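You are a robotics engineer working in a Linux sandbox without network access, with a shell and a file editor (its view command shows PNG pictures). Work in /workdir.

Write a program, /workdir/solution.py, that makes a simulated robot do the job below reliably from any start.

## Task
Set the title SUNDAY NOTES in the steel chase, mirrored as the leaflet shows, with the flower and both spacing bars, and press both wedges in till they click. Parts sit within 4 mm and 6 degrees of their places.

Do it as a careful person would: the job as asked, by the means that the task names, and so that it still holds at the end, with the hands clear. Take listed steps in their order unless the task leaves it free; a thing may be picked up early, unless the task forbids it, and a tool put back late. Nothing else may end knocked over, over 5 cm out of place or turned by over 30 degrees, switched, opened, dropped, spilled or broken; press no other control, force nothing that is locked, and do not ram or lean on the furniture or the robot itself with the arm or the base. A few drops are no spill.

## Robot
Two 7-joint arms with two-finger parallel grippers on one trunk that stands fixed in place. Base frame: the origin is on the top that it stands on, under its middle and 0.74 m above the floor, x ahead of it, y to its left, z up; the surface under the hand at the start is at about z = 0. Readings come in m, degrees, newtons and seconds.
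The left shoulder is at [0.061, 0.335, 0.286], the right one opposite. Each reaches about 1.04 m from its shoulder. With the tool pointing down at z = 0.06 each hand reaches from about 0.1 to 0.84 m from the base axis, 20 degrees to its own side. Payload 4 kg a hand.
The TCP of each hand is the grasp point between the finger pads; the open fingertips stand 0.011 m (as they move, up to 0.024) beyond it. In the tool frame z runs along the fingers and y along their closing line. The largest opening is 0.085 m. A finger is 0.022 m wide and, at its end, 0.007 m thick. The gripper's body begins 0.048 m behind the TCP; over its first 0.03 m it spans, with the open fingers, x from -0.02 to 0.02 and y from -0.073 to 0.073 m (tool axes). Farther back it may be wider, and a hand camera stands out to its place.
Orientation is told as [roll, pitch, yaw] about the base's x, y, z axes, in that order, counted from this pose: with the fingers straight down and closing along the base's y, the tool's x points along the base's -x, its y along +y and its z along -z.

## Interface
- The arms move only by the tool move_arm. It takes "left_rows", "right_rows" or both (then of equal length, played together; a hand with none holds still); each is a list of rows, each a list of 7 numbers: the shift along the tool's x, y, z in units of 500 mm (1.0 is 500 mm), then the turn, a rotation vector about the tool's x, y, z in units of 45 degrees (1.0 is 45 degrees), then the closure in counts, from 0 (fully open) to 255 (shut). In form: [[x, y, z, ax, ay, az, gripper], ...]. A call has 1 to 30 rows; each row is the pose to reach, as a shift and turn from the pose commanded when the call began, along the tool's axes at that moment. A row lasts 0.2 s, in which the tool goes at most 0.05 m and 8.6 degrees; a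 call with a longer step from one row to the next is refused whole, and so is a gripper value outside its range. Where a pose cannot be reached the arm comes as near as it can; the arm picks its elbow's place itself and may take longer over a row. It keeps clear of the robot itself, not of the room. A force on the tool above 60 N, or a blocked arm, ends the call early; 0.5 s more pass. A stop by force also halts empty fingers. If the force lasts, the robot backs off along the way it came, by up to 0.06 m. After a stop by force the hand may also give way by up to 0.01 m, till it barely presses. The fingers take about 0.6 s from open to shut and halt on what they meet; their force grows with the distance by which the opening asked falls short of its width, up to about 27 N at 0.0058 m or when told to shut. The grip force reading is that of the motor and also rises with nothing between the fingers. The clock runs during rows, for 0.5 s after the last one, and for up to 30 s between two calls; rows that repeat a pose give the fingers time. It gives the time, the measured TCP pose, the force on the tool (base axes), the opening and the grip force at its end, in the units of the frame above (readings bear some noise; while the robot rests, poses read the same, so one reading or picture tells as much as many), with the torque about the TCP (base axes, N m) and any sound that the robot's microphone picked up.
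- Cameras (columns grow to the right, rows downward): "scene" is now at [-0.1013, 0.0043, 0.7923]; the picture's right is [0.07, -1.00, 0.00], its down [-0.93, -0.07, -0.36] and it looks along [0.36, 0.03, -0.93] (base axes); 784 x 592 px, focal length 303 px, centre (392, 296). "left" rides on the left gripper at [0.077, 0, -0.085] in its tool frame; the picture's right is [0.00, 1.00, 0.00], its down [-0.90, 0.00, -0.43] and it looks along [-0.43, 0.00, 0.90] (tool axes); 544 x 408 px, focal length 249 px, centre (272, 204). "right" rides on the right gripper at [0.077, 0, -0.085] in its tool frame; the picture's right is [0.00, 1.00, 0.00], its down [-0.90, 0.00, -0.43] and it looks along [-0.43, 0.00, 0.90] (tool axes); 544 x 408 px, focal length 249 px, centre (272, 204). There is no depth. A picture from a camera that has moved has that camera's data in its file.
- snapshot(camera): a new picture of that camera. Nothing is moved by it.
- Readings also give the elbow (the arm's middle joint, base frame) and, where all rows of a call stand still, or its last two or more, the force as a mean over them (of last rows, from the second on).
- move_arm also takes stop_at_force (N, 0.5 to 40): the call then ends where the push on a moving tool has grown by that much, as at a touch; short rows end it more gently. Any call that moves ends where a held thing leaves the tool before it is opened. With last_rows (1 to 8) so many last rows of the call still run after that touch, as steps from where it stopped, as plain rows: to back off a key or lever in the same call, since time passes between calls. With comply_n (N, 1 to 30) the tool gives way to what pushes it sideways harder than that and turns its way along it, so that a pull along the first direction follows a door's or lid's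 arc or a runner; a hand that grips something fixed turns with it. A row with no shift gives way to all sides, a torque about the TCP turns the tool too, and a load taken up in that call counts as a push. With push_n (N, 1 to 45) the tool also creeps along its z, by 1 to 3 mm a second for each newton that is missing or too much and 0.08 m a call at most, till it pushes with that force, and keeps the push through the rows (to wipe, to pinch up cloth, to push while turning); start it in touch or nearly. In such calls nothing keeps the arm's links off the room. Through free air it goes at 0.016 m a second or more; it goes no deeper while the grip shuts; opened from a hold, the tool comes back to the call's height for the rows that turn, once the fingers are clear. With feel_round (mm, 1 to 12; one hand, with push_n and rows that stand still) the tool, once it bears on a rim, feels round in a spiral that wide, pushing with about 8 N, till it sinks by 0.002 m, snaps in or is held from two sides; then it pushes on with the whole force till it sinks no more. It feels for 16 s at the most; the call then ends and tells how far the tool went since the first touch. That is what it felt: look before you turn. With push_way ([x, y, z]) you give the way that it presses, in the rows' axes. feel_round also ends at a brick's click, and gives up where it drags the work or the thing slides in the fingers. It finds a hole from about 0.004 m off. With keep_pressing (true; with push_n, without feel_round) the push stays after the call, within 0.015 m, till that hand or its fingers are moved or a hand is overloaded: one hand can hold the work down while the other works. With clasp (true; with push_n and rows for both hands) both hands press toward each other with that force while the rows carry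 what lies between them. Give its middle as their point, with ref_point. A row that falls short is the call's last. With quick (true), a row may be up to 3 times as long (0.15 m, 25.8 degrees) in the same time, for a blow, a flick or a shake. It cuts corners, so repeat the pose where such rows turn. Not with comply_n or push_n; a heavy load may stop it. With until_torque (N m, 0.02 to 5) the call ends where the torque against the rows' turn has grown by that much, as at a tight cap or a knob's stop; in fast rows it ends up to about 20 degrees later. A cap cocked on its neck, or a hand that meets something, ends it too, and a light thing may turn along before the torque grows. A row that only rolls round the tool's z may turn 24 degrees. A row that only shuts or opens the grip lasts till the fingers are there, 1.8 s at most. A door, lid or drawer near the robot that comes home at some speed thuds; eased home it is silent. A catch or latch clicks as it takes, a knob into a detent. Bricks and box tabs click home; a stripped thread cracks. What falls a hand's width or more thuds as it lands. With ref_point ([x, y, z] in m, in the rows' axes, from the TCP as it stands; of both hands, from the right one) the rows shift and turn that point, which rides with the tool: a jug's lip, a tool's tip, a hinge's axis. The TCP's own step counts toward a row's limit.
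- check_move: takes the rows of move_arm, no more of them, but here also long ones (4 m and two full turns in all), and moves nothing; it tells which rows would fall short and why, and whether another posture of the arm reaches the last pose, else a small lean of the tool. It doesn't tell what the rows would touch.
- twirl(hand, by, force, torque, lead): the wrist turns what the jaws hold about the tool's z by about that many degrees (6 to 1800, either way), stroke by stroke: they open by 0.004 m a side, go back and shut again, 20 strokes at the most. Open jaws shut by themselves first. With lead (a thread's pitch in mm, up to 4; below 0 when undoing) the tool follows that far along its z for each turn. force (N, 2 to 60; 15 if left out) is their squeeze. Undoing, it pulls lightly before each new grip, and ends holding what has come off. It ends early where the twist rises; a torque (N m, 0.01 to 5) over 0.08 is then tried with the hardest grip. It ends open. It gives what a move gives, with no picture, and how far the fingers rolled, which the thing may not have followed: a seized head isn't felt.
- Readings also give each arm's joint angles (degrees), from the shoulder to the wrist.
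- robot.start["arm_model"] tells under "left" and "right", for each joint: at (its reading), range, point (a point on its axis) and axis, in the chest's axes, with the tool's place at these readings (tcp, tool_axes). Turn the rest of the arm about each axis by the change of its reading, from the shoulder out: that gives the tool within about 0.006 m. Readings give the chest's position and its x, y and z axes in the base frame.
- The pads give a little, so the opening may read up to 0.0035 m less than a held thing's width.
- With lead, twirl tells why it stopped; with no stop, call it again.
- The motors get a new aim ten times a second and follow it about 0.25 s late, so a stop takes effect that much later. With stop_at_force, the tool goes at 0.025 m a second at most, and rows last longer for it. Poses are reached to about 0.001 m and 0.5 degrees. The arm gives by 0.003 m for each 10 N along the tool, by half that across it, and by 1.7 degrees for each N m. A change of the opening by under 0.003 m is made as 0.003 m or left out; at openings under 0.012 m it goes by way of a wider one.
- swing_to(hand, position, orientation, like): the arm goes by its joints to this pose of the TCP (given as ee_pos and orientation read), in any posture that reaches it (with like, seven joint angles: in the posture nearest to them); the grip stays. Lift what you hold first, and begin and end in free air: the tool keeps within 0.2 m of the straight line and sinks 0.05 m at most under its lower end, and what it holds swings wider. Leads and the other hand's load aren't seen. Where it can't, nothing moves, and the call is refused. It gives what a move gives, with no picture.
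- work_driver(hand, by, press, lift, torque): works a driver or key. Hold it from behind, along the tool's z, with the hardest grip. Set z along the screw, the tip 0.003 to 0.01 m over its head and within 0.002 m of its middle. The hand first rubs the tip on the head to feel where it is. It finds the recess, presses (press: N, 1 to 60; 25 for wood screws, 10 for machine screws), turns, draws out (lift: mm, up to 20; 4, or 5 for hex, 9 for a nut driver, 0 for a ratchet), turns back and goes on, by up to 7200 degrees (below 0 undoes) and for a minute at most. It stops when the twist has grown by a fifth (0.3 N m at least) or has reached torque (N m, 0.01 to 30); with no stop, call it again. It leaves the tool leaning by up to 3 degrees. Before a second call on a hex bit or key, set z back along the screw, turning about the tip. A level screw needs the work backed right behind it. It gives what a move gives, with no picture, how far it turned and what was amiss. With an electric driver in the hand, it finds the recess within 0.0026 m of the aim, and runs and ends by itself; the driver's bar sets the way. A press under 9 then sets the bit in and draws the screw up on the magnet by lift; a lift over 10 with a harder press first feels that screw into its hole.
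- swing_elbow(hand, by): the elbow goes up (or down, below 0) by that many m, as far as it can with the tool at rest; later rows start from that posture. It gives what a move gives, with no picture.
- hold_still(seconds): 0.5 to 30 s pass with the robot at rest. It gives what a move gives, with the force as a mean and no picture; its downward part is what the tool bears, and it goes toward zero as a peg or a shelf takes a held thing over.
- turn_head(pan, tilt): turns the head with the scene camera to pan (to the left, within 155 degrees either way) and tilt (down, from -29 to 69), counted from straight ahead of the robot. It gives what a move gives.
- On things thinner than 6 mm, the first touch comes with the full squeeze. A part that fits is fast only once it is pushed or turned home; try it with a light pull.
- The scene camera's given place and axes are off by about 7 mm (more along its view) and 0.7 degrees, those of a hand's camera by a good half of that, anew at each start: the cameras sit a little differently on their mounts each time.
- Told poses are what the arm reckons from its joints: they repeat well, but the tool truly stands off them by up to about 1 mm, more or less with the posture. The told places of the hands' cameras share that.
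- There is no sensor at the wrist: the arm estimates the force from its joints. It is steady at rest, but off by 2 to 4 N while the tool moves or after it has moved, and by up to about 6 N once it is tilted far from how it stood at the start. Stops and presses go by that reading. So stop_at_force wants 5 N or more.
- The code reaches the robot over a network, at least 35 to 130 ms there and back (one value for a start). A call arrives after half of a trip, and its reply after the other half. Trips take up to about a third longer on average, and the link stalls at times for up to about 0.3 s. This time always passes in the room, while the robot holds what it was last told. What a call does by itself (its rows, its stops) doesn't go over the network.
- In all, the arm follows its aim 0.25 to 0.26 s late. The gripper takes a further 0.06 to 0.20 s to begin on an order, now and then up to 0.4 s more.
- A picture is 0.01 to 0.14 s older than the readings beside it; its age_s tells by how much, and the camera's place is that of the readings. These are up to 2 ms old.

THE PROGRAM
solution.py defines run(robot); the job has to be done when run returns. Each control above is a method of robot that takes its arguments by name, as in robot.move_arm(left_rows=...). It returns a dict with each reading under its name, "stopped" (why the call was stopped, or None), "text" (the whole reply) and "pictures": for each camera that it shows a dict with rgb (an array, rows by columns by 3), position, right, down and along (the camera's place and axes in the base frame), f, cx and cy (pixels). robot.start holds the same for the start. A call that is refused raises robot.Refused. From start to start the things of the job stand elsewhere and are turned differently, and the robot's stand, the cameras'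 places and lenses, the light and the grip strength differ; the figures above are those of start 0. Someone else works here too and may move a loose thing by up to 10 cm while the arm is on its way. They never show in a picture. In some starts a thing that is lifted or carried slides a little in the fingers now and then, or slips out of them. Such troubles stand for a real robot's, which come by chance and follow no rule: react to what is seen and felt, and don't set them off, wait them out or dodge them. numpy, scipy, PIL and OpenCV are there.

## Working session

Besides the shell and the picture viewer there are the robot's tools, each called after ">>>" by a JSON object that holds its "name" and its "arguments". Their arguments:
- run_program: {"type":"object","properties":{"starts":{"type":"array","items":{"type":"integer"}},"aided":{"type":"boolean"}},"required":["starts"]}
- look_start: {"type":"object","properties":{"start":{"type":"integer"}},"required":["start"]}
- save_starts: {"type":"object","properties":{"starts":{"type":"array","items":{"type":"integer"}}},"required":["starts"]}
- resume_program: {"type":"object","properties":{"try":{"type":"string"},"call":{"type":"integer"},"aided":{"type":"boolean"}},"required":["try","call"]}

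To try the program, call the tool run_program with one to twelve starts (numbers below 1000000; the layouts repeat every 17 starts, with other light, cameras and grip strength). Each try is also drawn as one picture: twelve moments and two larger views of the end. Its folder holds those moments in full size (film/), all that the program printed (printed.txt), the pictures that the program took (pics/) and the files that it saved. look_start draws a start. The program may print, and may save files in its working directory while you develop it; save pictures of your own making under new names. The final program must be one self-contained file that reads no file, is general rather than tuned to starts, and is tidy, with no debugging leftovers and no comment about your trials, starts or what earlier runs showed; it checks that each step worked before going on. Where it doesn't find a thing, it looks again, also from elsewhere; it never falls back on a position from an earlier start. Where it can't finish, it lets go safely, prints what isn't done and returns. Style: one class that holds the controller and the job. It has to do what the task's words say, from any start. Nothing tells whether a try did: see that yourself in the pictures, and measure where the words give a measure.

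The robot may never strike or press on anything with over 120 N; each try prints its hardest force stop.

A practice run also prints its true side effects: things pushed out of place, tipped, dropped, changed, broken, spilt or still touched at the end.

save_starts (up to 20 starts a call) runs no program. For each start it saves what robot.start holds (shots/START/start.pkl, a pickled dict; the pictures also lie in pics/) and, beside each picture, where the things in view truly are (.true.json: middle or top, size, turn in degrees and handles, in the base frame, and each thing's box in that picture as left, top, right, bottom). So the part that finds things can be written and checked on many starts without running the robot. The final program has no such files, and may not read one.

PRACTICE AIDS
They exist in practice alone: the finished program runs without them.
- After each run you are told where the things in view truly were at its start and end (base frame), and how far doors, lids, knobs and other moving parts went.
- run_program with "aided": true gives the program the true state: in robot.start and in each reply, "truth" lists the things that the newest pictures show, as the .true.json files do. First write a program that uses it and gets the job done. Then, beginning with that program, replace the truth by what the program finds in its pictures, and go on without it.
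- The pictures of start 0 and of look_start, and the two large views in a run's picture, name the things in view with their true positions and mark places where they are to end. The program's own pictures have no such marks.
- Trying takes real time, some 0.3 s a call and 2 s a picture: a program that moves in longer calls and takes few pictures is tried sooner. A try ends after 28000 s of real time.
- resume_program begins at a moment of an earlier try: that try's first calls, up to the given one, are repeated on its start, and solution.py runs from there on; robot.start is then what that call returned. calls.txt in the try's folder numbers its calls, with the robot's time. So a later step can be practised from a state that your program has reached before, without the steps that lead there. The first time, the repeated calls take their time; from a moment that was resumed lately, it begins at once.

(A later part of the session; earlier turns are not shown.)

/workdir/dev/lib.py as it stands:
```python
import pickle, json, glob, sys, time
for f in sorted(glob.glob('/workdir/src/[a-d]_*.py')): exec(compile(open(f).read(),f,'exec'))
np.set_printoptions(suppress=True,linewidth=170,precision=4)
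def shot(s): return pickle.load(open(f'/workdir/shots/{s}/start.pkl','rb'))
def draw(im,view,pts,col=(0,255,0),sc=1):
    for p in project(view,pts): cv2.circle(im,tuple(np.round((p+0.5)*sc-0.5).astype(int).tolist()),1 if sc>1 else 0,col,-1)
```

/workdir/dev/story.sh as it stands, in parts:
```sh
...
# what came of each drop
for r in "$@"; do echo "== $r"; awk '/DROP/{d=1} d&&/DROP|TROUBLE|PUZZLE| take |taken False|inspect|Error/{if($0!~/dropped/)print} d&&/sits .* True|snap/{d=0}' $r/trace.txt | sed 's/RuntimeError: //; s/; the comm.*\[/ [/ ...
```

>>> {"name": "run_program", "arguments": {"starts": [33,19,21,23,25,26,28,29], "aided": true}}

```text
start 33: the program ran to its end; ended at 1317 s after 974 calls; force stops 0; side effects: none; picture: runs/025_start33/film.png
truly, at the start (base frame, m): letter s block middle [0.402, -0.26, 0.012], turned -78.0 degrees; letter u block middle [0.373, 0.348, 0.017], turned -49.0 degrees; letter n block middle [0.48, -0.253, 0.012], turned -48.0 degrees; letter d block middle [0.184, 0.243, 0.012], turned -2.0 degrees; letter a block middle [0.155, 0.305, 0.012], turned -126.0 degrees; letter y block middle [0.402, -0.014, 0.012], turned 11.0 degrees; spacing bar middle [0.509, 0.433, 0.007], turned 90.0 degrees; letter n block middle [0.335, 0.511, 0.017], turned -102.0 degrees; letter o block middle [0.462, 0.093, 0.012], turned 14.0 degrees; letter t block middle [0.3, 0.177, 0.016], turned -21.0 degrees; letter e block middle [0.402, 0.149, 0.012], turned -7.0 degrees; flower block middle [0.144, -0.005, 0.017], turned -55.0 degrees; spacing bar middle [0.509, -0.144, 0.007], turned -7.0 degrees; locking wedge middle [0.47, 0.168, 0.009], turned 146.0 degrees; locking wedge middle [0.466, 0.278,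 0.009], turned -15.0 degrees; type board middle [0.305, 0.425, 0.003], turned -90.0 degrees
truly, at the end (base frame, m): letter s block middle [0.34, 0.082, 0.016], turned -90.0 degrees; letter u block middle [0.34, 0.103, 0.016], turned -90.0 degrees; letter n block middle [0.29, 0.085, 0.016], turned -90.0 degrees; letter d block middle [0.34, 0.15, 0.016], turned -90.0 degrees; letter a block middle [0.34, 0.173, 0.016], turned -90.0 degrees; letter y block middle [0.34, 0.196, 0.016], turned -90.0 degrees; spacing bar middle [0.265, 0.15, 0.011], turned -90.0 degrees; letter n block middle [0.34, 0.127, 0.016], turned -90.0 degrees; letter o block middle [0.29, 0.109, 0.016], turned -90.0 degrees; letter t block middle [0.29, 0.132, 0.016], turned -90.0 degrees; letter e block middle [0.29, 0.153, 0.016], turned -90.0 degrees; letter s block middle [0.29, 0.173, 0.016], turned 90.0 degrees; flower block middle [0.29, 0.195, 0.016], turned -90.0 degrees; spacing bar middle [0.315, 0.15, 0.011], turned -90.0 degrees; locking wedge middle [0.339, 0.218, 0.021], turned 90.0 degrees; locking wedge middle [0.289, 0.218, 0.021], turned -90.0 degrees
Trouble: the U is not in the left hand
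Trouble: the A is not in the right hand
Trouble: stopped in row 4 (right hand): the held thing left the tool; the commanded pose is now the measured one
Trouble: stopped in row 16 (left hand): the held thing left the tool; the commanded pose is now the measured one
Trouble: the bar is not in the right hand
The title is set, and both wedges have clicked.
truth of 16 worst mm/yaw/tilt [1.2 0.3 0. ] clicks 2
seated 16 time 1317 pictures 202 cpu 195

start 19: the program ran to its end; ended at 1072 s after 738 calls; force stops 0; side effects: none; picture: runs/025_start19/film.png
truly, at the start (base frame, m): letter s block middle [0.214, 0.122, 0.017], turned -32.0 degrees; letter n block middle [0.33, -0.041, 0.017], turned -145.0 degrees; letter d block middle [0.237, 0.453, 0.015], turned -126.0 degrees; letter a block middle [0.361, 0.558, 0.017], turned -109.0 degrees; letter y block middle [0.067, 0.133, 0.012], turned -114.0 degrees; spacing bar middle [0.017, 0.625, 0.007], turned -102.0 degrees; letter n block middle [0.431, 0.582, 0.012], turned -97.0 degrees; letter o block middle [0.185, -0.021, 0.017], turned 95.0 degrees; letter t block middle [0.321, 0.14, 0.015], turned 167.0 degrees; letter e block middle [0.44, 0.36, 0.012], turned -94.0 degrees; flower block middle [0.275, -0.177, 0.012], turned 25.0 degrees; spacing bar middle [0.392, 0.077, 0.007], turned -102.0 degrees; locking wedge middle [0.38, 0.264, 0.009], turned 47.0 degrees; locking wedge middle [0.108, 0.224, 0.009], turned 127.0 degrees; type board middle [0.289, 0.558, 0.003], turned -98.0 degrees; type board middle [0.255, 0.025, 0.003], turned -90.0 degrees
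truly, at the end (base frame, m): letter s block middle [0.29, 0.232, 0.016], turned 90.0 degrees; letter u block middle [0.29, 0.253, 0.016], turned -90.0 degrees; letter n block middle [0.24, 0.236, 0.016], turned -90.0 degrees; letter d block middle [0.29, 0.3, 0.016], turned -90.0 degrees; letter a block middle [0.29, 0.323, 0.016], turned -90.0 degrees; letter y block middle [0.29, 0.347, 0.016], turned -90.0 degrees; spacing bar middle [0.214, 0.3, 0.011], turned -90.0 degrees; letter n block middle [0.29, 0.277, 0.016], turned -90.0 degrees; letter o block middle [0.24, 0.26, 0.016], turned 90.0 degrees; letter t block middle [0.24, 0.282, 0.016], turned -90.0 degrees; letter e block middle [0.24, 0.303, 0.016], turned -90.0 degrees; letter s block middle [0.24, 0.323, 0.016], turned 90.0 degrees; flower block middle [0.24, 0.345, 0.016], turned -90.0 degrees; spacing bar middle [0.265, 0.3, 0.011], turned -90.0 degrees; locking wedge middle [0.289, 0.368, 0.021], turned -90.0 degrees; locking wedge middle [0.239, 0.368, 0.021], turned -90.0 degrees
Trouble: the A is not in the right hand
The title is set, and both wedges have clicked.
truth of 16 worst mm/yaw/tilt [1.1 0.  0. ] clicks 2
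seated 16 time 1072 pictures 134 cpu 117

start 21: the program ran to its end; ended at 1350 s after 1017 calls; force stops 0; side effects: none; picture: runs/025_start21/film.png
truly, at the start (base frame, m): letter s block middle [0.04, 0.109, 0.012], turned 32.0 degrees; letter u block middle [0.552, -0.065, 0.012], turned -77.0 degrees; letter n block middle [0.204, 0.02, 0.017], turned -73.0 degrees; letter d block middle [0.912, 0.028, 0.014], turned -61.0 degrees; letter a block middle [0.728, -0.07, 0.012], turned -80.0 degrees; letter y block middle [0.186, -0.068, 0.012], turned 46.0 degrees; spacing bar middle [0.658, 0.248, 0.007], turned 170.0 degrees; letter n block middle [0.813, 0.024, 0.017], turned -166.0 degrees; letter o block middle [0.361, -0.12, 0.012], turned 91.0 degrees; letter t block middle [0.545, -0.147, 0.012], turned 17.0 degrees; letter e block middle [0.745, 0.094, 0.017], turned -132.0 degrees; letter s block middle [0.87, -0.111, 0.012], turned -97.0 degrees; flower block middle [0.106, 0.025, 0.015], turned 114.0 degrees; spacing bar middle [0.359, -0.066, 0.007], turned 5.0 degrees; locking wedge middle [0.198, -0.131, 0.009], turned -134.0 degrees; locking wedge middle [0.616, 0.166, 0.009], turned -36.0 degrees
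truly, at the end (base frame, m): letter s block middle [0.432, 0.01, 0.016], turned 0.0 degrees; letter u block middle [0.454, 0.01, 0.016], turned 180.0 degrees; letter n block middle [0.478, 0.01, 0.016], turned 180.0 degrees; letter d block middle [0.502, 0.01, 0.016], turned 180.0 degrees; letter a block middle [0.524, 0.01, 0.016], turned 180.0 degrees; letter y block middle [0.548, 0.01, 0.016], turned 180.0 degrees; spacing bar middle [0.5, 0.035, 0.011], turned 180.0 degrees; letter n block middle [0.435, 0.061, 0.016], turned 180.0 degrees; letter o block middle [0.459, 0.061, 0.016], turned 0.0 degrees; letter t block middle [0.482, 0.06, 0.016], turned 180.0 degrees; letter e block middle [0.503, 0.06, 0.016], turned 180.0 degrees; letter s block middle [0.523, 0.061, 0.016], turned 0.0 degrees; flower block middle [0.546, 0.061, 0.016], turned 180.0 degrees; spacing bar middle [0.476, 0.126, 0.007], turned 0.0 degrees; locking wedge middle [0.198, -0.131, 0.009], turned -134.0 degrees; locking wedge middle [0.616, 0.166, 0.009], turned -36.0 degrees
Trouble: the U is not in the right hand
Trouble: the N is not in the right hand
Trouble: the D is not in the right hand
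Trouble: stopped in row 6 (left hand): the force on the tool changed by as much as was asked; the commanded pose now lies on the row's line, as far along as the tool got
Trouble: stopped in row 15 (left hand): the held thing left the tool; the commanded pose is now the measured one
Trouble: no hand can take the bar
Trouble: no hand can take the bar
Trouble: no hand can take the bar
Trouble: no hand can take the bar
Trouble: no hand can take the bar
Trouble: no hand can take the bar
Trouble: no hand can take the bar
Trouble: no hand can take the bar
Trouble: no hand can take the bar
Trouble: no hand can take the bar
Trouble: no hand can take the bar
Trouble: no hand can take the bar
Trouble: no hand can take the bar
Trouble: no hand can take the bar
Not set: spacing bar, wedge, wedge
truth of 13 worst mm/yaw/tilt [1.8 0.2 0. ] clicks 0
seated 13 time 1350 pictures 236 cpu 289

start 23: the program ran to its end; ended at 1386 s after 980 calls; force stops 0; side effects: none; picture: runs/025_start23/film.png
truly, at the start (base frame, m): letter s block middle [0.137, 0.055, 0.012], turned -140.0 degrees; letter u block middle [0.194, 0.253, 0.012], turned 152.0 degrees; letter n block middle [0.169, -0.21, 0.012], turned -96.0 degrees; letter y block middle [0.579, -0.15, 0.012], turned 9.0 degrees; spacing bar middle [0.521, 0.447, 0.007], turned -129.0 degrees; letter n block middle [0.262, 0.358, 0.017], turned 108.0 degrees; letter o block middle [0.318, -0.135, 0.017], turned -45.0 degrees; letter t block middle [0.136, 0.123, 0.012], turned 155.0 degrees; letter e block middle [0.299, 0.159, 0.016], turned 113.0 degrees; letter s block middle [0.186, 0.317, 0.012], turned 63.0 degrees; flower block middle [0.152, -0.125, 0.012], turned -64.0 degrees; spacing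 bar middle [0.433, -0.255, 0.007], turned -114.0 degrees; locking wedge middle [0.429, 0.101, 0.009], turned -176.0 degrees; locking wedge middle [0.405, 0.212, 0.009], turned 96.0 degrees; leaflet middle [0.609, 0.115, 0.133], turned -103.0 degrees; type board middle [0.305, 0.425, 0.003], turned -90.0 degrees
truly, at the end (base frame, m): letter s block middle [0.29, 0.173, 0.016], turned -90.0 degrees; letter u block middle [0.34, 0.103, 0.016], turned -90.0 degrees; letter n block middle [0.29, 0.086, 0.016], turned -90.0 degrees; letter d block middle [0.34, 0.15, 0.016], turned -90.0 degrees; letter a block middle [0.34, 0.173, 0.016], turned -90.0 degrees; letter y block middle [0.34, 0.196, 0.016], turned -90.0 degrees; spacing bar middle [0.315, 0.15, 0.011], turned -90.0 degrees; letter n block middle [0.34, 0.127, 0.016], turned -90.0 degrees; letter o block middle [0.29, 0.109, 0.016], turned -90.0 degrees; letter t block middle [0.29, 0.132, 0.016], turned -90.0 degrees; letter e block middle [0.29, 0.154, 0.016], turned -90.0 degrees; letter s block middle [0.34, 0.082, 0.016], turned -90.0 degrees; flower block middle [0.289, 0.195, 0.016], turned -90.0 degrees; spacing bar middle [0.265, 0.15, 0.013], turned 90.0 degrees; locking wedge middle [0.339, 0.218, 0.021], turned 90.0 degrees; locking wedge middle [0.289, 0.218, 0.021], turned 90.0 degrees
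Trouble: the U is not in the right hand
Trouble: stopped in row 4 (left hand): the held thing left the tool; the commanded pose is now the measured one
Trouble: stopped in row 13 (right hand): the held thing left the tool; the commanded pose is now the measured one
The title is set, and both wedges have clicked.
truth of 16 worst mm/yaw/tilt [ 1.3  0.1 90. ] clicks 2
seated 16 time 1386 pictures 199 cpu 199

start 25: the program ran to its end; ended at 1161 s after 841 calls; force stops 0; side effects: none; picture: runs/025_start25/film.png
truly, at the start (base frame, m): letter s block middle [0.164, -0.047, 0.012], turned 82.0 degrees; letter u block middle [0.429, 0.102, 0.012], turned 83.0 degrees; letter n block middle [0.25, 0.004, 0.016], turned -22.0 degrees; letter d block middle [0.223, 0.487, 0.015], turned -77.0 degrees; letter a block middle [0.325, 0.176, 0.012], turned -96.0 degrees; letter y block middle [0.464, -0.067, 0.012], turned -25.0 degrees; spacing bar middle [0.525, 0.368, 0.007], turned 125.0 degrees; letter n block middle [0.312, 0.279, 0.015], turned -136.0 degrees; letter o block middle [0.403, -0.105, 0.012], turned 42.0 degrees; letter t block middle [0.387, -0.049, 0.012], turned -28.0 degrees; letter e block middle [0.423, 0.173, 0.012], turned -133.0 degrees; letter s block middle [0.161, 0.326, 0.015], turned 168.0 degrees; flower block middle [0.101, -0.115, 0.012], turned -137.0 degrees; spacing bar middle [0.449, -0.256, 0.007], turned 114.0 degrees; locking wedge middle [0.371, 0.038, 0.009], turned 18.0 degrees; locking wedge middle [0.103, 0.065, 0.009], turned 41.0 degrees
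truly, at the end (base frame, m): letter s block middle [0.29, -0.018, 0.016], turned -90.0 degrees; letter u block middle [0.29, 0.003, 0.016], turned -90.0 degrees; letter n block middle [0.29, 0.027, 0.016], turned -90.0 degrees; letter d block middle [0.29, 0.05, 0.016], turned -90.0 degrees; letter a block middle [0.29, 0.073, 0.016], turned -90.0 degrees; letter y block middle [0.29, 0.096, 0.016], turned -90.0 degrees; spacing bar middle [0.525, 0.368, 0.007], turned 125.0 degrees; letter n block middle [0.239, -0.014, 0.016], turned -91.0 degrees; letter o block middle [0.239, 0.01, 0.016], turned 89.0 degrees; letter t block middle [0.24, 0.032, 0.016], turned -90.0 degrees; letter e block middle [0.24, 0.054, 0.016], turned -90.0 degrees; letter s block middle [0.161, 0.326, 0.015], turned 168.0 degrees; flower block middle [0.101, -0.115, 0.012], turned -137.0 degrees; spacing bar middle [0.265, 0.05, 0.011], turned -90.0 degrees; locking wedge middle [0.38, 0.043, 0.009], turned 25.0 degrees; locking wedge middle [0.103, 0.065, 0.009], turned 41.0 degrees
Trouble: the U is not in the right hand
Trouble: the arm fell short
Trouble: the arm fell short
Trouble: the arm fell short
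Trouble: the arm fell short
Trouble: the arm fell short
Trouble: the arm fell short
Trouble: the arm fell short
Trouble: the arm fell short
Trouble: the arm fell short
Trouble: the arm fell short
Trouble: the arm fell short
Trouble: the arm fell short
Trouble: the arm fell short
Trouble: the arm fell short
Trouble: the arm fell short
Trouble: the arm fell short
Not set: S, flower, spacing bar, wedge, wedge
truth of 11 worst mm/yaw/tilt [1.  0.7 0. ] clicks 0
seated 11 time 1161 pictures 177 cpu 185

start 26: the program ran to its end; ended at 1329 s after 967 calls; force stops 0; side effects: none; picture: runs/025_start26/film.png
truly, at the start (base frame, m): letter s block middle [0.238, -0.361, 0.017], turned 5.0 degrees; letter u block middle [0.305, -0.041, 0.016], turned 49.0 degrees; letter n block middle [0.229, -0.189, 0.012], turned -111.0 degrees; letter d block middle [0.196, 0.051, 0.012], turned -126.0 degrees; letter a block middle [0.297, 0.156, 0.017], turned 99.0 degrees; letter y block middle [0.445, -0.19, 0.012], turned 90.0 degrees; spacing bar middle [0.239, 0.366, 0.007], turned -167.0 degrees; letter n block middle [0.476, 0.257, 0.012], turned -86.0 degrees; letter o block middle [0.496, -0.052, 0.012], turned 13.0 degrees; letter t block middle [0.408, -0.09, 0.012], turned -4.0 degrees; letter e block middle [0.44, -0.031, 0.012], turned -126.0 degrees; letter s block middle [0.176, -0.106, 0.012], turned -13.0 degrees; flower block middle [0.497, -0.231, 0.012], turned -59.0 degrees; spacing bar middle [0.539, -0.33, 0.007], turned 135.0 degrees; locking wedge middle [0.114, 0.0, 0.009], turned 26.0 degrees; locking wedge middle [0.452, 0.078, 0.009], turned 179.0 degrees
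truly, at the end (base frame, m): letter s block middle [0.29, -0.028, 0.016], turned -90.0 degrees; letter u block middle [0.34, -0.097, 0.016], turned -90.0 degrees; letter n block middle [0.34, -0.073, 0.016], turned -90.0 degrees; letter d block middle [0.34, -0.05, 0.016], turned -90.0 degrees; letter a block middle [0.34, -0.027, 0.016], turned -90.0 degrees; letter y block middle [0.34, -0.004, 0.016], turned -90.0 degrees; spacing bar middle [0.264, -0.05, 0.011], turned -90.0 degrees; letter n block middle [0.29, -0.115, 0.016], turned -90.0 degrees; letter o block middle [0.29, -0.091, 0.016], turned -90.0 degrees; letter t block middle [0.29, -0.068, 0.016], turned -90.0 degrees; letter e block middle [0.29, -0.047, 0.016], turned -90.0 degrees; letter s block middle [0.34, -0.118, 0.016], turned 90.0 degrees; flower block middle [0.29, -0.005, 0.016], turned -90.0 degrees; spacing bar middle [0.315, -0.05, 0.011], turned 90.0 degrees; locking wedge middle [0.289, 0.018, 0.021], turned 90.0 degrees; locking wedge middle [0.339, 0.018, 0.021], turned -90.0 degrees
Trouble: the arm fell short
Trouble: the bar is not in the right hand
Trouble: stopped in row 7 (right hand): the held thing left the tool; the commanded pose is now the measured one
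Trouble: the O is not in the right hand
The title is set, and both wedges have clicked.
truth of 16 worst mm/yaw/tilt [  1.4   0.  180. ] clicks 2
seated 16 time 1329 pictures 193 cpu 198

start 28: the program ran to its end; ended at 601 s after 321 calls; force stops 0; side effects: none; picture: runs/025_start28/film.png
truly, at the start (base frame, m): letter s block middle [0.479, -0.058, 0.012], turned 136.0 degrees; letter u block middle [0.083, 0.205, 0.012], turned -23.0 degrees; letter n block middle [0.026, -0.162, 0.012], turned -42.0 degrees; letter d block middle [0.306, 0.424, 0.017], turned 113.0 degrees; letter a block middle [0.213, 0.38, 0.017], turned 5.0 degrees; letter y block middle [0.189, -0.034, 0.017], turned 87.0 degrees; spacing bar middle [0.26, 0.291, 0.007], turned 178.0 degrees; letter n block middle [0.403, 0.503, 0.012], turned -47.0 degrees; letter o block middle [0.139, 0.025, 0.012], turned 28.0 degrees; letter t block middle [0.24, 0.11, 0.016], turned 167.0 degrees; letter s block middle [0.119, 0.141, 0.012], turned 104.0 degrees; flower block middle [0.403, -0.026, 0.012], turned 2.0 degrees; spacing bar middle [0.33, -0.304, 0.007], turned -9.0 degrees; locking wedge middle [0.385, -0.166, 0.009], turned 31.0 degrees; locking wedge middle [0.076, 0.089, 0.009], turned 9.0 degrees; type board middle [0.255, 0.425, 0.003], turned -90.0 degrees
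truly, at the end (base frame, m): letter s block middle [0.479, -0.058, 0.012], turned 136.0 degrees; letter u block middle [0.118, 0.283, 0.012], turned -23.0 degrees; letter n block middle [0.026, -0.162, 0.012], turned -42.0 degrees; letter d block middle [0.306, 0.424, 0.017], turned 113.0 degrees; letter a block middle [0.213, 0.38, 0.017], turned 5.0 degrees; letter y block middle [0.189, -0.034, 0.017], turned 87.0 degrees; spacing bar middle [0.26, 0.291, 0.007], turned 178.0 degrees; letter n block middle [0.403, 0.503, 0.012], turned -47.0 degrees; letter o block middle [0.139, 0.025, 0.012], turned 28.0 degrees; letter t block middle [0.325, 0.01, 0.012], turned -180.0 degrees; letter e block middle [0.184, 0.599, 0.012], turned 98.0 degrees; letter s block middle [0.289, 0.083, 0.016], turned 90.0 degrees; flower block middle [0.403, -0.026, 0.012], turned 2.0 degrees; spacing bar middle [0.33, -0.304, 0.007], turned -9.0 degrees; locking wedge middle [0.385, -0.166, 0.009], turned 31.0 degrees; locking wedge middle [0.076, 0.089, 0.009], turned 9.0 degrees
Trouble: the U is nowhere to be seen
Trouble: the U is nowhere to be seen
Not set: U, N, D, A, Y, spacing bar, N, O, T, E, S, flower, spacing bar, wedge, wedge
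truth of 1 worst mm/yaw/tilt [0.7 0.1 0. ] clicks 0
seated 1 time  601 pictures 72 cpu 86

start 29: the program ran to its end; ended at 1387 s after 986 calls; force stops 0; side effects: none; picture: runs/025_start29/film.png
truly, at the start (base frame, m): letter s block middle [0.582, -0.215, 0.012], turned 176.0 degrees; letter u block middle [0.405, 0.13, 0.012], turned 110.0 degrees; letter n block middle [0.182, -0.341, 0.012], turned -177.0 degrees; letter d block middle [0.188, 0.056, 0.012], turned 139.0 degrees; letter a block middle [0.453, 0.297, 0.012], turned 167.0 degrees; letter y block middle [0.133, -0.221, 0.012], turned 165.0 degrees; spacing bar middle [0.317, 0.495, 0.007], turned -59.0 degrees; letter n block middle [0.273, 0.254, 0.017], turned 66.0 degrees; letter o block middle [0.302, -0.403, 0.012], turned -174.0 degrees; letter t block middle [0.194, -0.039, 0.012], turned -37.0 degrees; letter e block middle [0.316, 0.105, 0.016], turned 131.0 degrees; letter s block middle [0.46, 0.196, 0.012], turned -153.0 degrees; flower block middle [0.381, -0.178, 0.017], turned 136.0 degrees; spacing bar middle [0.423, -0.024, 0.007], turned 123.0 degrees; locking wedge middle [0.485, 0.086, 0.009], turned -171.0 degrees; locking wedge middle [0.349, 0.195, 0.009], turned -176.0 degrees
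truly, at the end (base frame, m): letter s block middle [0.34, -0.018, 0.016], turned 90.0 degrees; letter u block middle [0.34, 0.004, 0.016], turned -90.0 degrees; letter n block middle [0.34, 0.027, 0.016], turned -90.0 degrees; letter d block middle [0.34, 0.051, 0.016], turned -90.0 degrees; letter a block middle [0.34, 0.073, 0.016], turned -90.0 degrees; letter y block middle [0.34, 0.096, 0.016], turned -90.0 degrees; spacing bar middle [0.264, 0.05, 0.011], turned -90.0 degrees; letter n block middle [0.289, -0.015, 0.016], turned -90.0 degrees; letter o block middle [0.289, 0.009, 0.016], turned -90.0 degrees; letter t block middle [0.289, 0.032, 0.016], turned -90.0 degrees; letter e block middle [0.289, 0.053, 0.016], turned -90.0 degrees; letter s block middle [0.289, 0.072, 0.016], turned -90.0 degrees; flower block middle [0.29, 0.094, 0.016], turned -90.0 degrees; spacing bar middle [0.315, 0.05, 0.011], turned 90.0 degrees; locking wedge middle [0.339, 0.118, 0.021], turned 90.0 degrees; locking wedge middle [0.289, 0.118, 0.021], turned -90.0 degrees
Trouble: stopped in row 4 (right hand): the force on the tool changed by as much as was asked; the commanded pose now lies on the row's line, as far along as the tool got
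Trouble: the E is not in the right hand
Trouble: the wedge is upside down
The title is set, and both wedges have clicked.
truth of 16 worst mm/yaw/tilt [1.9 0.4 0. ] clicks 2
seated 16 time 1387 pictures 204 cpu 186
```

```bash
cd /workdir; F='s/RuntimeError: //; s/; the comm.*\[/ [/; s/  */ /g; s/array//g; s/worst mm.*//'; echo == 28; sed "$F" runs/025_start28/trace.txt | cut -c1-150 | head -70
```

```text
== 28
 4 swing left 4 s
 9 swing right 4 s
 15 v2 chase [0. 0. 0.] 0.00
 20 swing left 6 s
 25 v3 chase [ 0. -0. 0.1] 0.02
 25 v1: wedge? wedge? block? block? block? block? block? block? block? block? block? block? block? bar? bar?
 25 v2: wedge? wedge? block? block? block? U T block? block? block? block? block? S bar? bar? block?
 25 v3: wedge? wedge? * block? block? U T block? Y block? block? block? S bar? bar block?
 25 examine T [ 41.4 -15.2 12.5] 0
 31 v4: wedge? wedge? * block? block? U T block? Y block? block? block? S bar? bar block?
 39 PUZZLE v4-7 T -> T True [ 40.3 -15.2 15.3] [-0.0, 0.0, 1.0] tilt 0 ('true', 'T', ([ 39.7, -14. , 15.2]), 0) cpu 3
 47 take T right [ 40.3 -15.2 15.3] MOVE lean 0 cost 0.4
 47 v8: wedge? wedge? * block? block? U T O Y block? block? block? S bar? bar block?
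 53 taken True v9 [238.8 109.5 16.5] tilt 0.0 width 31.9
 62 put aside [140. 70. 11.5]
 65 take S right [ 8.7 -134.5 11.2] SET lean 0 cost 0.6
 65 v10: wedge? wedge * block? block? U O Y block? block? block? S bar? bar block? T
 72 taken True v11 [118.8 141. 12.2] tilt 0.0 width 31.9
 74 v12 load moved [ 0.6 -0. -0.9] [ 0. -1.6 -0.1]
 74 v12 chase [-0. 0.5 0.1] -0.08
 82 let go [-0.1 0.2 0.8] [ 0. 0. -0.1] force [-0.2 1. 1. ]
 83 v13 sits S True [-0.9 0.2 -0.7] [ 0.2 -0.2 -0.2] 0.93 0.77
 87 take U right [ -55.7 -171.7 11.3] SET lean 10 cost 0.6
 87 v14: wedge? wedge * block? block? U O Y block? block? block? bar? bar block? T bar?
 88 taken False v15 [ 83.7 205.9 11. ] tilt 0.0 width 48.1
 88 examine bar [-109.9 -6.3 8.7] 0
 93 v16: wedge? wedge * block? block? U? O Y block? block? block? bar? bar block? T block?
 93 examine U [ -56.3 -170.8 10.1] 0
 97 v17: wedge? wedge * block? block? O Y block? block? block? bar? bar block? T U? bar?
 97 examine U [-133.4 -136.5 10.7] 0
 97 examine block [ 57.2 -172.9 12.8] 0
 102 v18: wedge? wedge * block? block? O Y block? block? block? bar? bar T U? bar?
 102 examine block [ 298.2 -218. 12.8] 0
 110 swing right 5 s
 117 v19: wedge? wedge * block? block? O Y N block? block? bar? bar T U? bar?
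 117 examine block [200.7 222.4 12.8] 0
 122 v20: wedge wedge * block? S O Y N block? block? bar? bar T U? bar?
 122 examine block [-228.9 -40.8 17.8] 0
 127 swing left 3 s
 135 v21: wedge wedge * block? S O Y N D A bar? bar T block?
 135 examine block [-349.8 143.3 17.6] 0
 143 swing right 5 s
 146 v22: wedge wedge * N S O Y N A bar? bar T block?
 146 examine block [-138. -138.4 13.1] 1
 146 examine block [-138. -138.4 13.1] 2
 154 swing left 5 s
 154 v23: wedge wedge * N S O Y N A bar? bar T block? block?
 154 examine block [-272. 48.8 17.6] 0
 162 v24: wedge wedge * N S O Y N A bar? bar T block? D
 169 v25: wedge wedge * N S O Y N A bar? bar T block? D
 175 v26: wedge wedge * N S O Y N A bar? bar T block? D
 181 v27: wedge wedge * N S O Y N A bar? bar T block? D block?
 181 examine block [ 57.3 -172.1 12.4] 0
 187 v28: wedge wedge * N S O Y N A bar? bar T block? D
 194 swing right 4 s
 198 v29: wedge wedge * N S O Y N A bar? bar T block? D
 206 v30: wedge wedge * N S O Y N A bar? bar T block? D E
 211 v31: wedge wedge * N S O Y N A bar? bar T block? D E
 218 v32: wedge wedge * N S O Y N A bar? bar T block? D E
 225 v33: wedge wedge * N S O Y N A bar? bar T block? D E
 231 swing left 6 s
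 237 v34: wedge wedge * N S O Y N A bar? bar T block? D E
 244 swing right 7 s
 254 v35: wedge wedge * N S O Y N A bar? bar T block? D E
 262 v36: wedge wedge * N S O Y N A bar? bar T block? D E
 267 swing left 5 s
 274 v37: wedge wedge * N S O Y N A bar? bar T block? D E
 285 v38: wedge wedge * N S O Y N A bar? bar T block? D E
 291 swing right 6 s
 297 v39: wedge wedge * N S O Y N A bar? bar T block? D E
```

```bash
cd /workdir; F='s/RuntimeError: //; s/; the comm.*\[/ [/; s/  */ /g; s/array//g; s/worst mm.*//'; echo == 25; n=$(grep -n "short:" runs/025_start25/trace.txt | head -1 | cut -d: -f1); sed -n "$((n-14)),$((n+24))p" runs/025_start25/trace.txt | sed "$F" | cut -c1-260
```

```text
== 25
1005 taken True v154 [323.8 -89.9 12.2] tilt 0.0 width 32.0
1012 v155 load moved [-0.6 -0.1 -0.3] [0.3 0.6 0.2]
1012 v155 chase [0.3 0.7 0.1] -0.03
1020 let go [-1.7 -0.6 1.1] [0.1 0.1 0.1] force [-3.7 -5.2 -0.7]
1020 v156 sits T True [-0.8 0.4 -0. ] [0.2 0.1 0.2] 0.98 0.92
1029 take E right [-124. 167.4 10.8] SET lean 0 cost 1.1
1029 v157: wedge wedge E * S bar?
1036 taken True v158 [423.7 173.4 12.5] tilt 0.0 width 32.0
1040 v159 load moved [ 0.8 0. -0.7] [-0. -1.4 -0. ]
1040 v159 chase [-0.5 0.6 -0.4] 0.10
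1048 let go [-0.7 -0.2 0.2] [ 0.1 0.2 -0. ] force [-1.1 -3.1 -0.1]
1049 v160 sits E True [-1.1 -0.5 0.2] [ 0.4 -1. -0.2] 0.83 0.75
1054 take S right [-275.6 -98. 12.5] SET lean 10 cost 0.9
1054 v161: wedge wedge * S bar?
 short: [ 4.4 -25. -23.9] [ 77.4 64.3 -5. 34.9 -0.7 81. -90.6] [-2.5 1.3 0.1] [('right hand out of reach, approached as far as the arm can', "row 1 (row 1: the arm would meet the robot's body; short by 0.007 m and 2.0 degrees)")]
1055 TROUBLE the arm fell short ['advance', 'take', 'take', 'take', 'go']
1060 take S right [-275.6 -98. 12.5] SET lean 10 cost 1.6
1060 v162: wedge wedge * S bar?
 short: [ 2.9 -23.3 -22.8] [ 77.1 63.6 -5.8 36.6 0.1 79.7 -90. ] [-1.4 0.1 0.4] [('right hand out of reach, approached as far as the arm can', "row 1 (row 1: the arm would meet the robot's body; short by 0.005 m and 1.0 degrees)")]
1061 TROUBLE the arm fell short ['advance', 'take', 'take', 'take', 'go']
1066 take S right [-275.6 -98. 12.5] SET lean 10 cost 4.6
1066 v163: wedge wedge * S bar?
 short: [ 2.7 -20.8 -20.6] [ 77.3 63.3 -4.7 37.9 -0.9 78.9 -90.3] [-0.4 0.2 -0.7] [('right hand out of reach, approached as far as the arm can', "row 2 (row 2: the arm would meet the robot's body; short by 0.03 m and 5.0 degrees)")]
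1068 TROUBLE the arm fell short ['advance', 'take', 'take', 'take', 'go']
1073 take S right [-275.6 -98. 12.5] SET lean 10 cost 9.6
1073 v164: wedge wedge * S bar?
 short: [ 3.6 -23.1 -23.2] [ 77.2 63.6 -5.4 36.6 -0.1 79.8 -90.7] [-1.7 0.5 -0.3] [('right hand out of reach, approached as far as the arm can', "row 1 (row 1: the arm would meet the robot's body; short by 0.005 m and 1.0 degrees)")]
1074 TROUBLE the arm fell short ['advance', 'take', 'take', 'take', 'go']
1079 take S right [-275.6 -98. 12.5] SET lean 10 cost 16.6
1079 v165: wedge wedge * S bar?
 short: [ 3. -23.2 -22.8] [ 77.3 63.3 -4.6 37.3 -1.1 79.2 -90.7] [-2.1 0.5 0.5] [('right hand out of reach, approached as far as the arm can', "row 1 (row 1: the arm would meet the robot's body; short by 0.004 m and 1.0 degrees)")]
1080 TROUBLE the arm fell short ['advance', 'take', 'take', 'take', 'go']
1085 take S right [-275.6 -98. 12.5] SET lean 10 cost 25.6
1085 v166: wedge wedge * S bar?
 short: [ 3.2 -23.7 -23.3] [ 77.1 64. -5.5 35.5 -0.5 80.7 -90.5] [-1.2 1.1 -2. ] [('right hand out of reach, approached as far as the arm can', "row 1 (row 1: the arm would meet the robot's body; short by 0.005 m and 1.0 degrees)")]
1086 TROUBLE the arm fell short ['advance', 'take', 'take', 'take', 'go']
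1091 take S right [-275.6 -98. 12.5] SET lean 10 cost 36.6
1091 v167: wedge wedge * S bar?
 short: [ 1.9 -23.1 -22.9] [ 77.7 63.5 -4.3 36.8 -1. 79.6 -90.9] [-1.5 -1. -0.3] [('right hand out of reach, approached as far as the arm can', "row 1 (row 1: the arm would meet the robot's body; short by 0.005 m and 1.0 degrees)")]
```

```bash
cd /workdir; python dev/replay.py 25:28 14 16 17 21 23 24; python - <<'E'
import cv2
im=cv2.imread('/workdir/dev/m1.png'); print(im.shape); cv2.imwrite('/workdir/dev/m1.png',cv2.resize(im,None,fx=0.72,fy=0.72,interpolation=cv2.INTER_AREA))
E
```

```text
(1184, 2352, 3)
```

View /workdir/dev/m1.png

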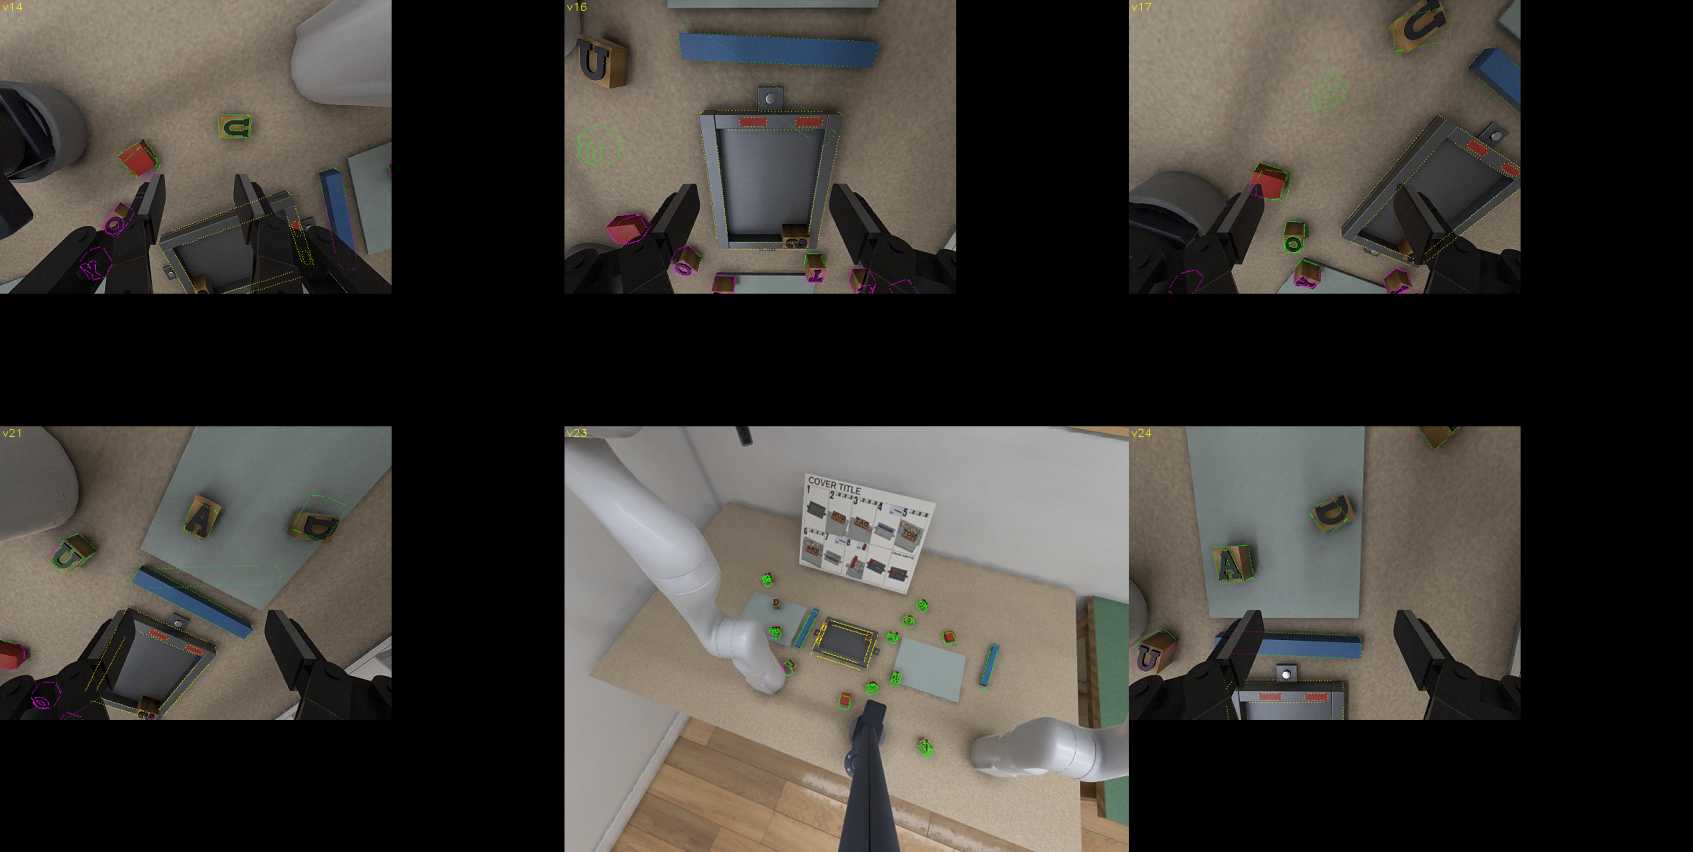

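```bash
cd /workdir; F='s/RuntimeError: //; s/; the comm.*\[/ [/; s/  */ /g; s/array//g; s/worst mm.*//'; echo == 21; n=$(grep -n "no hand can" runs/025_start21/trace.txt | head -1 | cut -d: -f1); sed -n "$((n-32)),$((n+8))p" runs/025_start21/trace.txt | sed "$F" | cut -c1-170; echo == 23;  n=$(grep -n "sits bar True" runs/025_start23/trace.txt | tail -1 | cut -d: -f1); sed -n "$((n-34)),$((n+2))p" runs/025_start23/trace.txt | sed "$F" | cut -c1-170
```

```text
== 21
 945 take * right [210. 0. 16.5] SET lean 0 cost 0.4
 945 v156: wedge wedge bar *
 952 taken True v157 [290.4 44.6 16.3] tilt 0.0 width 32.1
 957 DROP * from [-41.6 -37.7 57.1] to (([-51.9, -17.1, 15.6]), 'tilt 0')
 958 examine * [-49.7 -19.1 13.6] 0
 962 v158: wedge wedge bar *
 969 PUZZLE v158-161 * -> * True [-52.1 -16.7 15.4] [0.0, -0.0, 1.0] tilt 0 ('true', '*', ([-51.9, -17.1, 15.6]), 0) cpu 3
 976 take * right [-52.1 -16.7 15.4] SET lean 0 cost 0.3
 976 v162: wedge wedge bar *
 982 taken True v163 [552.2 61.4 16.6] tilt 0.0 width 32.1
 985 v164 load moved [ 1.1 0.1 -1.5] [-0.1 -0.1 0.3]
 985 v164 chase [-0.2 1.7 -0.4] -0.03
 992 let go [-0.4 -0.5 0.9] [ 0. -0. 0.2] force [-1.6 -1. -0.2]
 993 v165 sits * True [-1.3 -0.6 0.2] [ 0.1 -0.9 -0.4] 0.95 0.80
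 998 v166 chase [-0.2 0.4 -0. ] 0.15
 998 inspect v166 13 -> 13 [] 
 998 examine bar [ 107.9 -109.2 7. ] 0
1002 v167: wedge wedge bar
1010 PUZZLE v167-170 bar -> bar True [ 104.7 -107.7 8.3] [0.0, -1.0, -0.0] tilt 90 ('true', 'bar', ([ 105. , -107.8, 8.6]), 90) cpu 3
1016 take bar right [ 104.7 -107.7 8.3] TIP lean 0 cost 0.5
1016 v171: wedge wedge bar
1024 taken True v172 [394.7 152.2 9.9] tilt 0.0 width 14.0
1035 examine bar [ 105.6 -100. 9.1] 0
1039 v173: wedge wedge bar
1044 take bar right [105.3 -95.3 7.7] SET lean 0 cost 0.5
1044 v174: wedge wedge bar
1050 taken True v175 [391.1 139. 8.5] tilt 1.9 width 18.1
1053 DROP bar from [ 21.6 -75.5 53. ] to (([ 24.1, -82.6, 6.6]), 'tilt 0')
1055 examine bar [ 8.7 -61.9 9.1] 0
1060 v176: wedge wedge bar
1063 v177 chase [0.3 0.3 0.1] -0.05
1063 inspect v177 13 -> 13 [] 
1063 TROUBLE no hand can take the bar ['advance']
1071 v178 chase [-0. -0.1 -0. ] -0.08
1071 inspect v178 13 -> 13 [] 
1071 examine bar [ 25. -82.7 8.6] 0
1074 v179: wedge wedge bar
1082 PUZZLE v179-182 bar -> bar True [ 24.1 -83.3 7.2] [-0.0, 0.0, 1.0] tilt 0 ('true', 'bar', ([ 24. , -82.8, 6.6]), 0) cpu 4
1082 TROUBLE no hand can take the bar ['advance']
1090 examine bar [ 24.1 -83.3 7.2] 0
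1093 v183: wedge wedge bar block? block? block? block?
== 23
 593 v87 load moved [-0.5 0.1 -0.5] [-0.1 0.5 0.1]
 593 v87 chase [ 0.1 0.6 -0.1] -0.04
 602 let go [-0. -0.1 0.4] [-0.1 0. 0.1] force [ 2.8 2. -0.2]
 602 v88 sits Y True [-0.3 -0.1 -0.2] [0.2 0.2 0.7] 0.9 0.91
 607 v89 chase [ 0.1 -0.1 -0. ] 0.07
 607 inspect v89 6 -> 6 [] 
 607 examine bar [-299.2 218. 7.6] 0
 614 swing right 5 s
 618 v90: wedge wedge * N T S O bar? bar E block? bar?
 624 take bar left [-297.2 215.2 7. ] SET lean 10 cost 1.4
 624 v91: wedge wedge * N T S O bar? bar E block? bar?
 631 taken True v92 [519.9 446.8 7.1] tilt 0.0 width 17.9
 635 DROP bar from [-50.5 36.7 52.3] to (([-64.9, 22.1, 30.3]), 'tilt 17')
 637 examine bar [-34.9 25.4 8.8] 0
 640 v93: wedge wedge * N T S O bar? E bar? bar?
 640 examine bar [-70. 11.9 9.7] 0
 645 v94: wedge wedge * N T S O bar? E bar? bar
 652 PUZZLE v94-96 bar -> bar True [-71.9 14.2 21.8] [0.14, 0.0, 0.99] tilt 8 ('true', 'bar', ([-71.9, 14.1, 21.3]), 9) cpu 3
 661 swing left 4 s
 669 take bar right [-71.9 14.2 21.8] SET lean 8 cost 1.6
 669 v97: wedge wedge * N T S O bar? E bar? bar
 676 taken True v98 [319.4 221.4 26.5] tilt 6.1 width 18.4
 678 v99 load moved [-0.1 -0.1 -0.3] [-0. 0.2 0.1]
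 678 v99 chase [ 0.1 1.1 -0. ] 0.36
 680 at [-3.2 -8.3 25.2] [-0.3 0.2 0. ] force [ 5.9 0.4 -2.2]
 681 at [-3.7 -8.5 14.9] [-0.3 0.2 0. ] force [ 6. 0.3 -2.5]
 682 at [-3.8 -2.2 15. ] [-0.3 0.2 -0.1] force [ 6.1 -0.2 -2.4]
 684 felt [-4.1 0.5 15.8] 0.30 force [ 5.9 -2.4 -0.5]
 685 at [-3.4 -0.1 15.3] [ 0.2 -0. 0.5] force [ 5.6 0.9 -1.5]
 686 at [-3.8 -0.2 8.2] [0.1 6.1 0.4] force [ 5.5 0.3 -0.9]
 686 at [-1.8 -0. 6.5] [0.1 5.9 0.3] force [ 5.6 0.4 -1. ]
 688 felt [ 0.2 -0.3 7.4] 0.10 force [-2.2 0.4 -1.5]
 690 at [ 0.2 -0.7 3.2] [0.1 2.8 0.1] force [3.2 0.8 0.1]
 692 let go [ 0.2 -0.7 3.2] [0.1 2.8 0.1] force [3.2 0.8 0.1]
 693 v100 sits bar True
 698 v101 chase [-0.2 -0.2 -0.2] -0.35
 698 inspect v101 7 -> 7 [] 
```

```bash
cd /workdir; cat dev/mock.py dev/mock2.py dev/mockall.sh | cut -c1-220
```

```text
# kinematic stand-in for the robot: python dev/mock.py start...  (runs solution.py)
import sys, pickle, json, runpy, time, numpy as np
G=runpy.run_path('/workdir/solution.py'); globals().update({k:v for k,v in G.items() if not k.startswith('__')})
class Mock:
    class Refused(Exception): pass
    def __init__(s,n):
        s.n=n; s.start=pickle.load(open(f'/workdir/shots/{n}/start.pkl','rb'))
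        s.start['truth']=json.load(open(f'/workdir/shots/{n}/pics/000_scene.true.json'))['things']
        s.arm={h:arm_model(s.start,h) for h in HANDS}
        for a in s.arm.values(): a.limits=a.limits-np.outer(LIMIT_MARGIN,(1,-1))
        s.q={h:np.array(s.start[h+'_joint angles']) for h in HANDS}; s.w={h:0.0853 for h in HANDS}; s.t=0; s.calls=0
    def reply(s,**kw):
        s.calls+=1; r=dict(stopped=None,text='',time_s=s.t,truth=s.start['truth'],pictures={})
        for h in HANDS:
            T=forward(s.arm[h],s.q[h])[0]
            r[h+'_ee_pos']=T[:3,3].tolist(); r[h+'_orientation']=Rotation.from_matrix((T@FINGERS_DOWN)[:3,:3]).as_euler('xyz',degrees=True).tolist()
            r[h+'_joint angles']=s.q[h].tolist(); r[h+'_grip_width']=s.w[h]; r[h+'_force']=[0,0,0]
        return {**r,**kw}
    def sim(s,h,rows):
        T=forward(s.arm[h],s.q[h])[0]; P=np.array([T,*(T@nudge(np.array(rows)[:,:6]*([.5]*3+[np.pi/4]*3)))])
        c,f=track(s.arm[h],s.q[h],between(P[:-1],P[1:],4).reshape(1,-1,4,4)); return c[0,-1],f[0]
    def move_arm(s,**kw):
        for h in HANDS:
            if h+'_rows' in kw:
                rows=kw[h+'_rows']; assert len(rows)<=30
                s.q[h],f=s.sim(h,rows); s.t+=0.2*len(rows)+0.6; s.w[h]=0.0853*(1-rows[-1][6]/255)
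                if not f: print('MOCK: path fails',h,np.round(s.q[h]))
        return s.reply()
    def check_move(s,**kw):
        return {'text':'mock',**{h+' hand would fall short':1 for h in HANDS if h+'_rows' in kw and not s.sim(h,kw[h+'_rows'])[1]}}
    def swing_to(s,hand,position,orientation,like):
        s.t+=np.abs(s.q[hand]-like).max()/20+0.8; s.q[hand]=np.array(like); return s.reply()
    def turn_head(s,**kw): return s.reply()
    def hold_still(s,**kw): return s.reply()
    def snapshot(s,camera):
        p=dict(s.start['pictures'][camera])
        if camera!='scene':
            C=forward(s.arm[camera],s.q[camera])[0]@CAMERA_MOUNT; p.update(position=C[:3,3],right=C[:3,0],down=C[:3,1],along=C[:3,2])
        return s.reply(pictures={camera:p})
if __name__=='__main__':
    import os; os.makedirs('/tmp/mock',exist_ok=True); os.chdir('/tmp/mock')
    for n in sys.argv[1:]:
        m=Mock(int(n)); t=time.time(); G['run'](m); print('start',n,'sim %.0f s, %d calls, cpu %.0f s'%(m.t,m.calls,time.time()-t))
# planner test with oracle vision: python dev/mock2.py start...   (uses src/*.py + dev/trace.py)
import sys, os, glob
src=''.join(open(f).read() for f in sorted(glob.glob('/workdir/src/[a-y]_*.py')))
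exec(compile(src,'solution.py','exec'))
m=open('/workdir/dev/mock.py').read(); exec(m[m.index('class Mock'):m.index("if __name__")])
import pickle, json, time
VERBOSE=os.environ.get('V')
def world(n):
    from collections import Counter
    need=Counter(k for k,_ in SLOTS); W=[]
    for s in range(n%17,57,17):
        for f in sorted(glob.glob(f'/workdir/shots/{s}/pics/*.true.json'))[::-1]:
            for t in json.load(open(f))['things']:
                if t['name'] not in TN: continue
                k=TN[t['name']]; P=shift(*t['centre'])@turn('z',t['yaw'])@turn('y',90 if t['tilt']>60 else 0)@turn('x',t['tilt'] if t['tilt']<60 else 0)
                if need[k]>0 and all(norm(w.pose[:3,3]-P[:3,3])>0.02 for w in W): W.append(Record(kind=k,pose=P)); need[k]-=1
    return W
def find_parts(view,chase,boxes,known=()):
    out=[]
    for w in WORLD:
        if any(norm(k.pose[:3,3]-w.pose[:3,3])<0.008 for k in known): continue
        sight=view.pose[:3,3]-w.pose[:3,3]; scale=view.f/norm(sight)
        if visible(view,corners_of(w.kind,w.pose),boxes).mean()<0.5 or unit(sight)[2]<0.4: continue
        q=scale*unit(sight)[2]**2 if scale>LEAST_SCALE else 0; sure=q>0 and in_sight(view,w.kind,w.pose,boxes)>0.85; k=w.kind
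        if k in OUTLINES and w.pose[2,2]<0.7: k='block'; sure&=q>CLOSE_LOOK
        elif k in OUTLINES and not sure: k='block'
        out.append(Record(kind=k,pose=w.pose.copy(),sure=sure,quality=q))
    return out
def fit_part(views,kind,pose,*a):
    return pose,1.0
def find_chase(view,f=find_chase):
    global CH
    if CH is None: CH=f(view)
    return CH
os.makedirs('/tmp/mock',exist_ok=True)
for n in map(int,sys.argv[1:]):
    os.makedirs(f'/tmp/mock/{n}',exist_ok=True); os.chdir(f'/tmp/mock/{n}')
    exec(open('/workdir/dev/trace.py').read().replace("pickle.dump(","(lambda *a:0)(").replace("open('v%03d.pkl'%self.n,'wb')","0")); WORLD=world(n); CH=None
    class Oracle(Dev):
        def fit_chase(s,view,pose,*a): return pose
        def advance(s):
            pickle.dump({k:v for k,v in vars(s).items() if k not in('robot','held')},open('state.pkl','wb')); super().advance()
        def recover(s):
            super().recover(); s.mishaps+=6
        def measure_load(s,*a): pass
        def sits(s,*a): return True
        def inspect(s): s.in_doubt=False; s.look_at('bar', s.chase @ shift(z=RIM), (0.18, 0.22), list(s.chases))
        def holding(s,h): return True
        def press(s,*a): super().press(*a); s.clicked=True
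        def feel(s,h,seat,g): return np.eye(4)
        def take(s,part,hold):
            r=super().take(part,hold)
            if r:
                s.held=min(WORLD,key=lambda w:norm(w.pose[:3,3]-part.pose[:3,3])); WORLD[:]=[w for w in WORLD if w is not s.held]; s.rel0=inv(part.pose)@s.held.pose
            return r
        def let_go(s,hand,spare):
            p=super().let_go(hand,spare); s.held.pose=grounded(s.held.kind,p.pose@s.rel0); WORLD.append(s.held); return p
    from collections import Counter
    print=lambda *a,_p=__builtins__.print,**k: None if a[0]=='Trouble:' or a[0].startswith('The title') else _p(*a,**k)
    missing=Counter(k for k,_ in SLOTS)-Counter(w.kind for w in WORLD)
    for i,k in enumerate(missing): WORLD.append(Record(kind=k,pose=shift(0.16,0.0-0.06*i,0.0115)))
    r=Mock(n); d=Oracle(r); t=time.time()
    try: d.work()
    except Exception: log(traceback.format_exc()); print(traceback.format_exc()[-400:])
    T=open('trace.txt').read()
    print('start',n,'seated',d.seated,'sim %.0f s, %d calls, %d pics, cpu %.0f s'%(r.t,r.calls,d.n,time.time()-t),len(d.chases),'hands; aside',T.count('put aside'),'swings',T.count('swing'),'loaded',T.count('LOADED'),'tr
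#!/bin/bash
printf '%s\n' "$@" | OMP_NUM_THREADS=1 OPENBLAS_NUM_THREADS=1 xargs -P 2 -I{} sh -c 'timeout ${T:-200} python /workdir/dev/mock2.py {} || echo start {} TIMEOUT'
```

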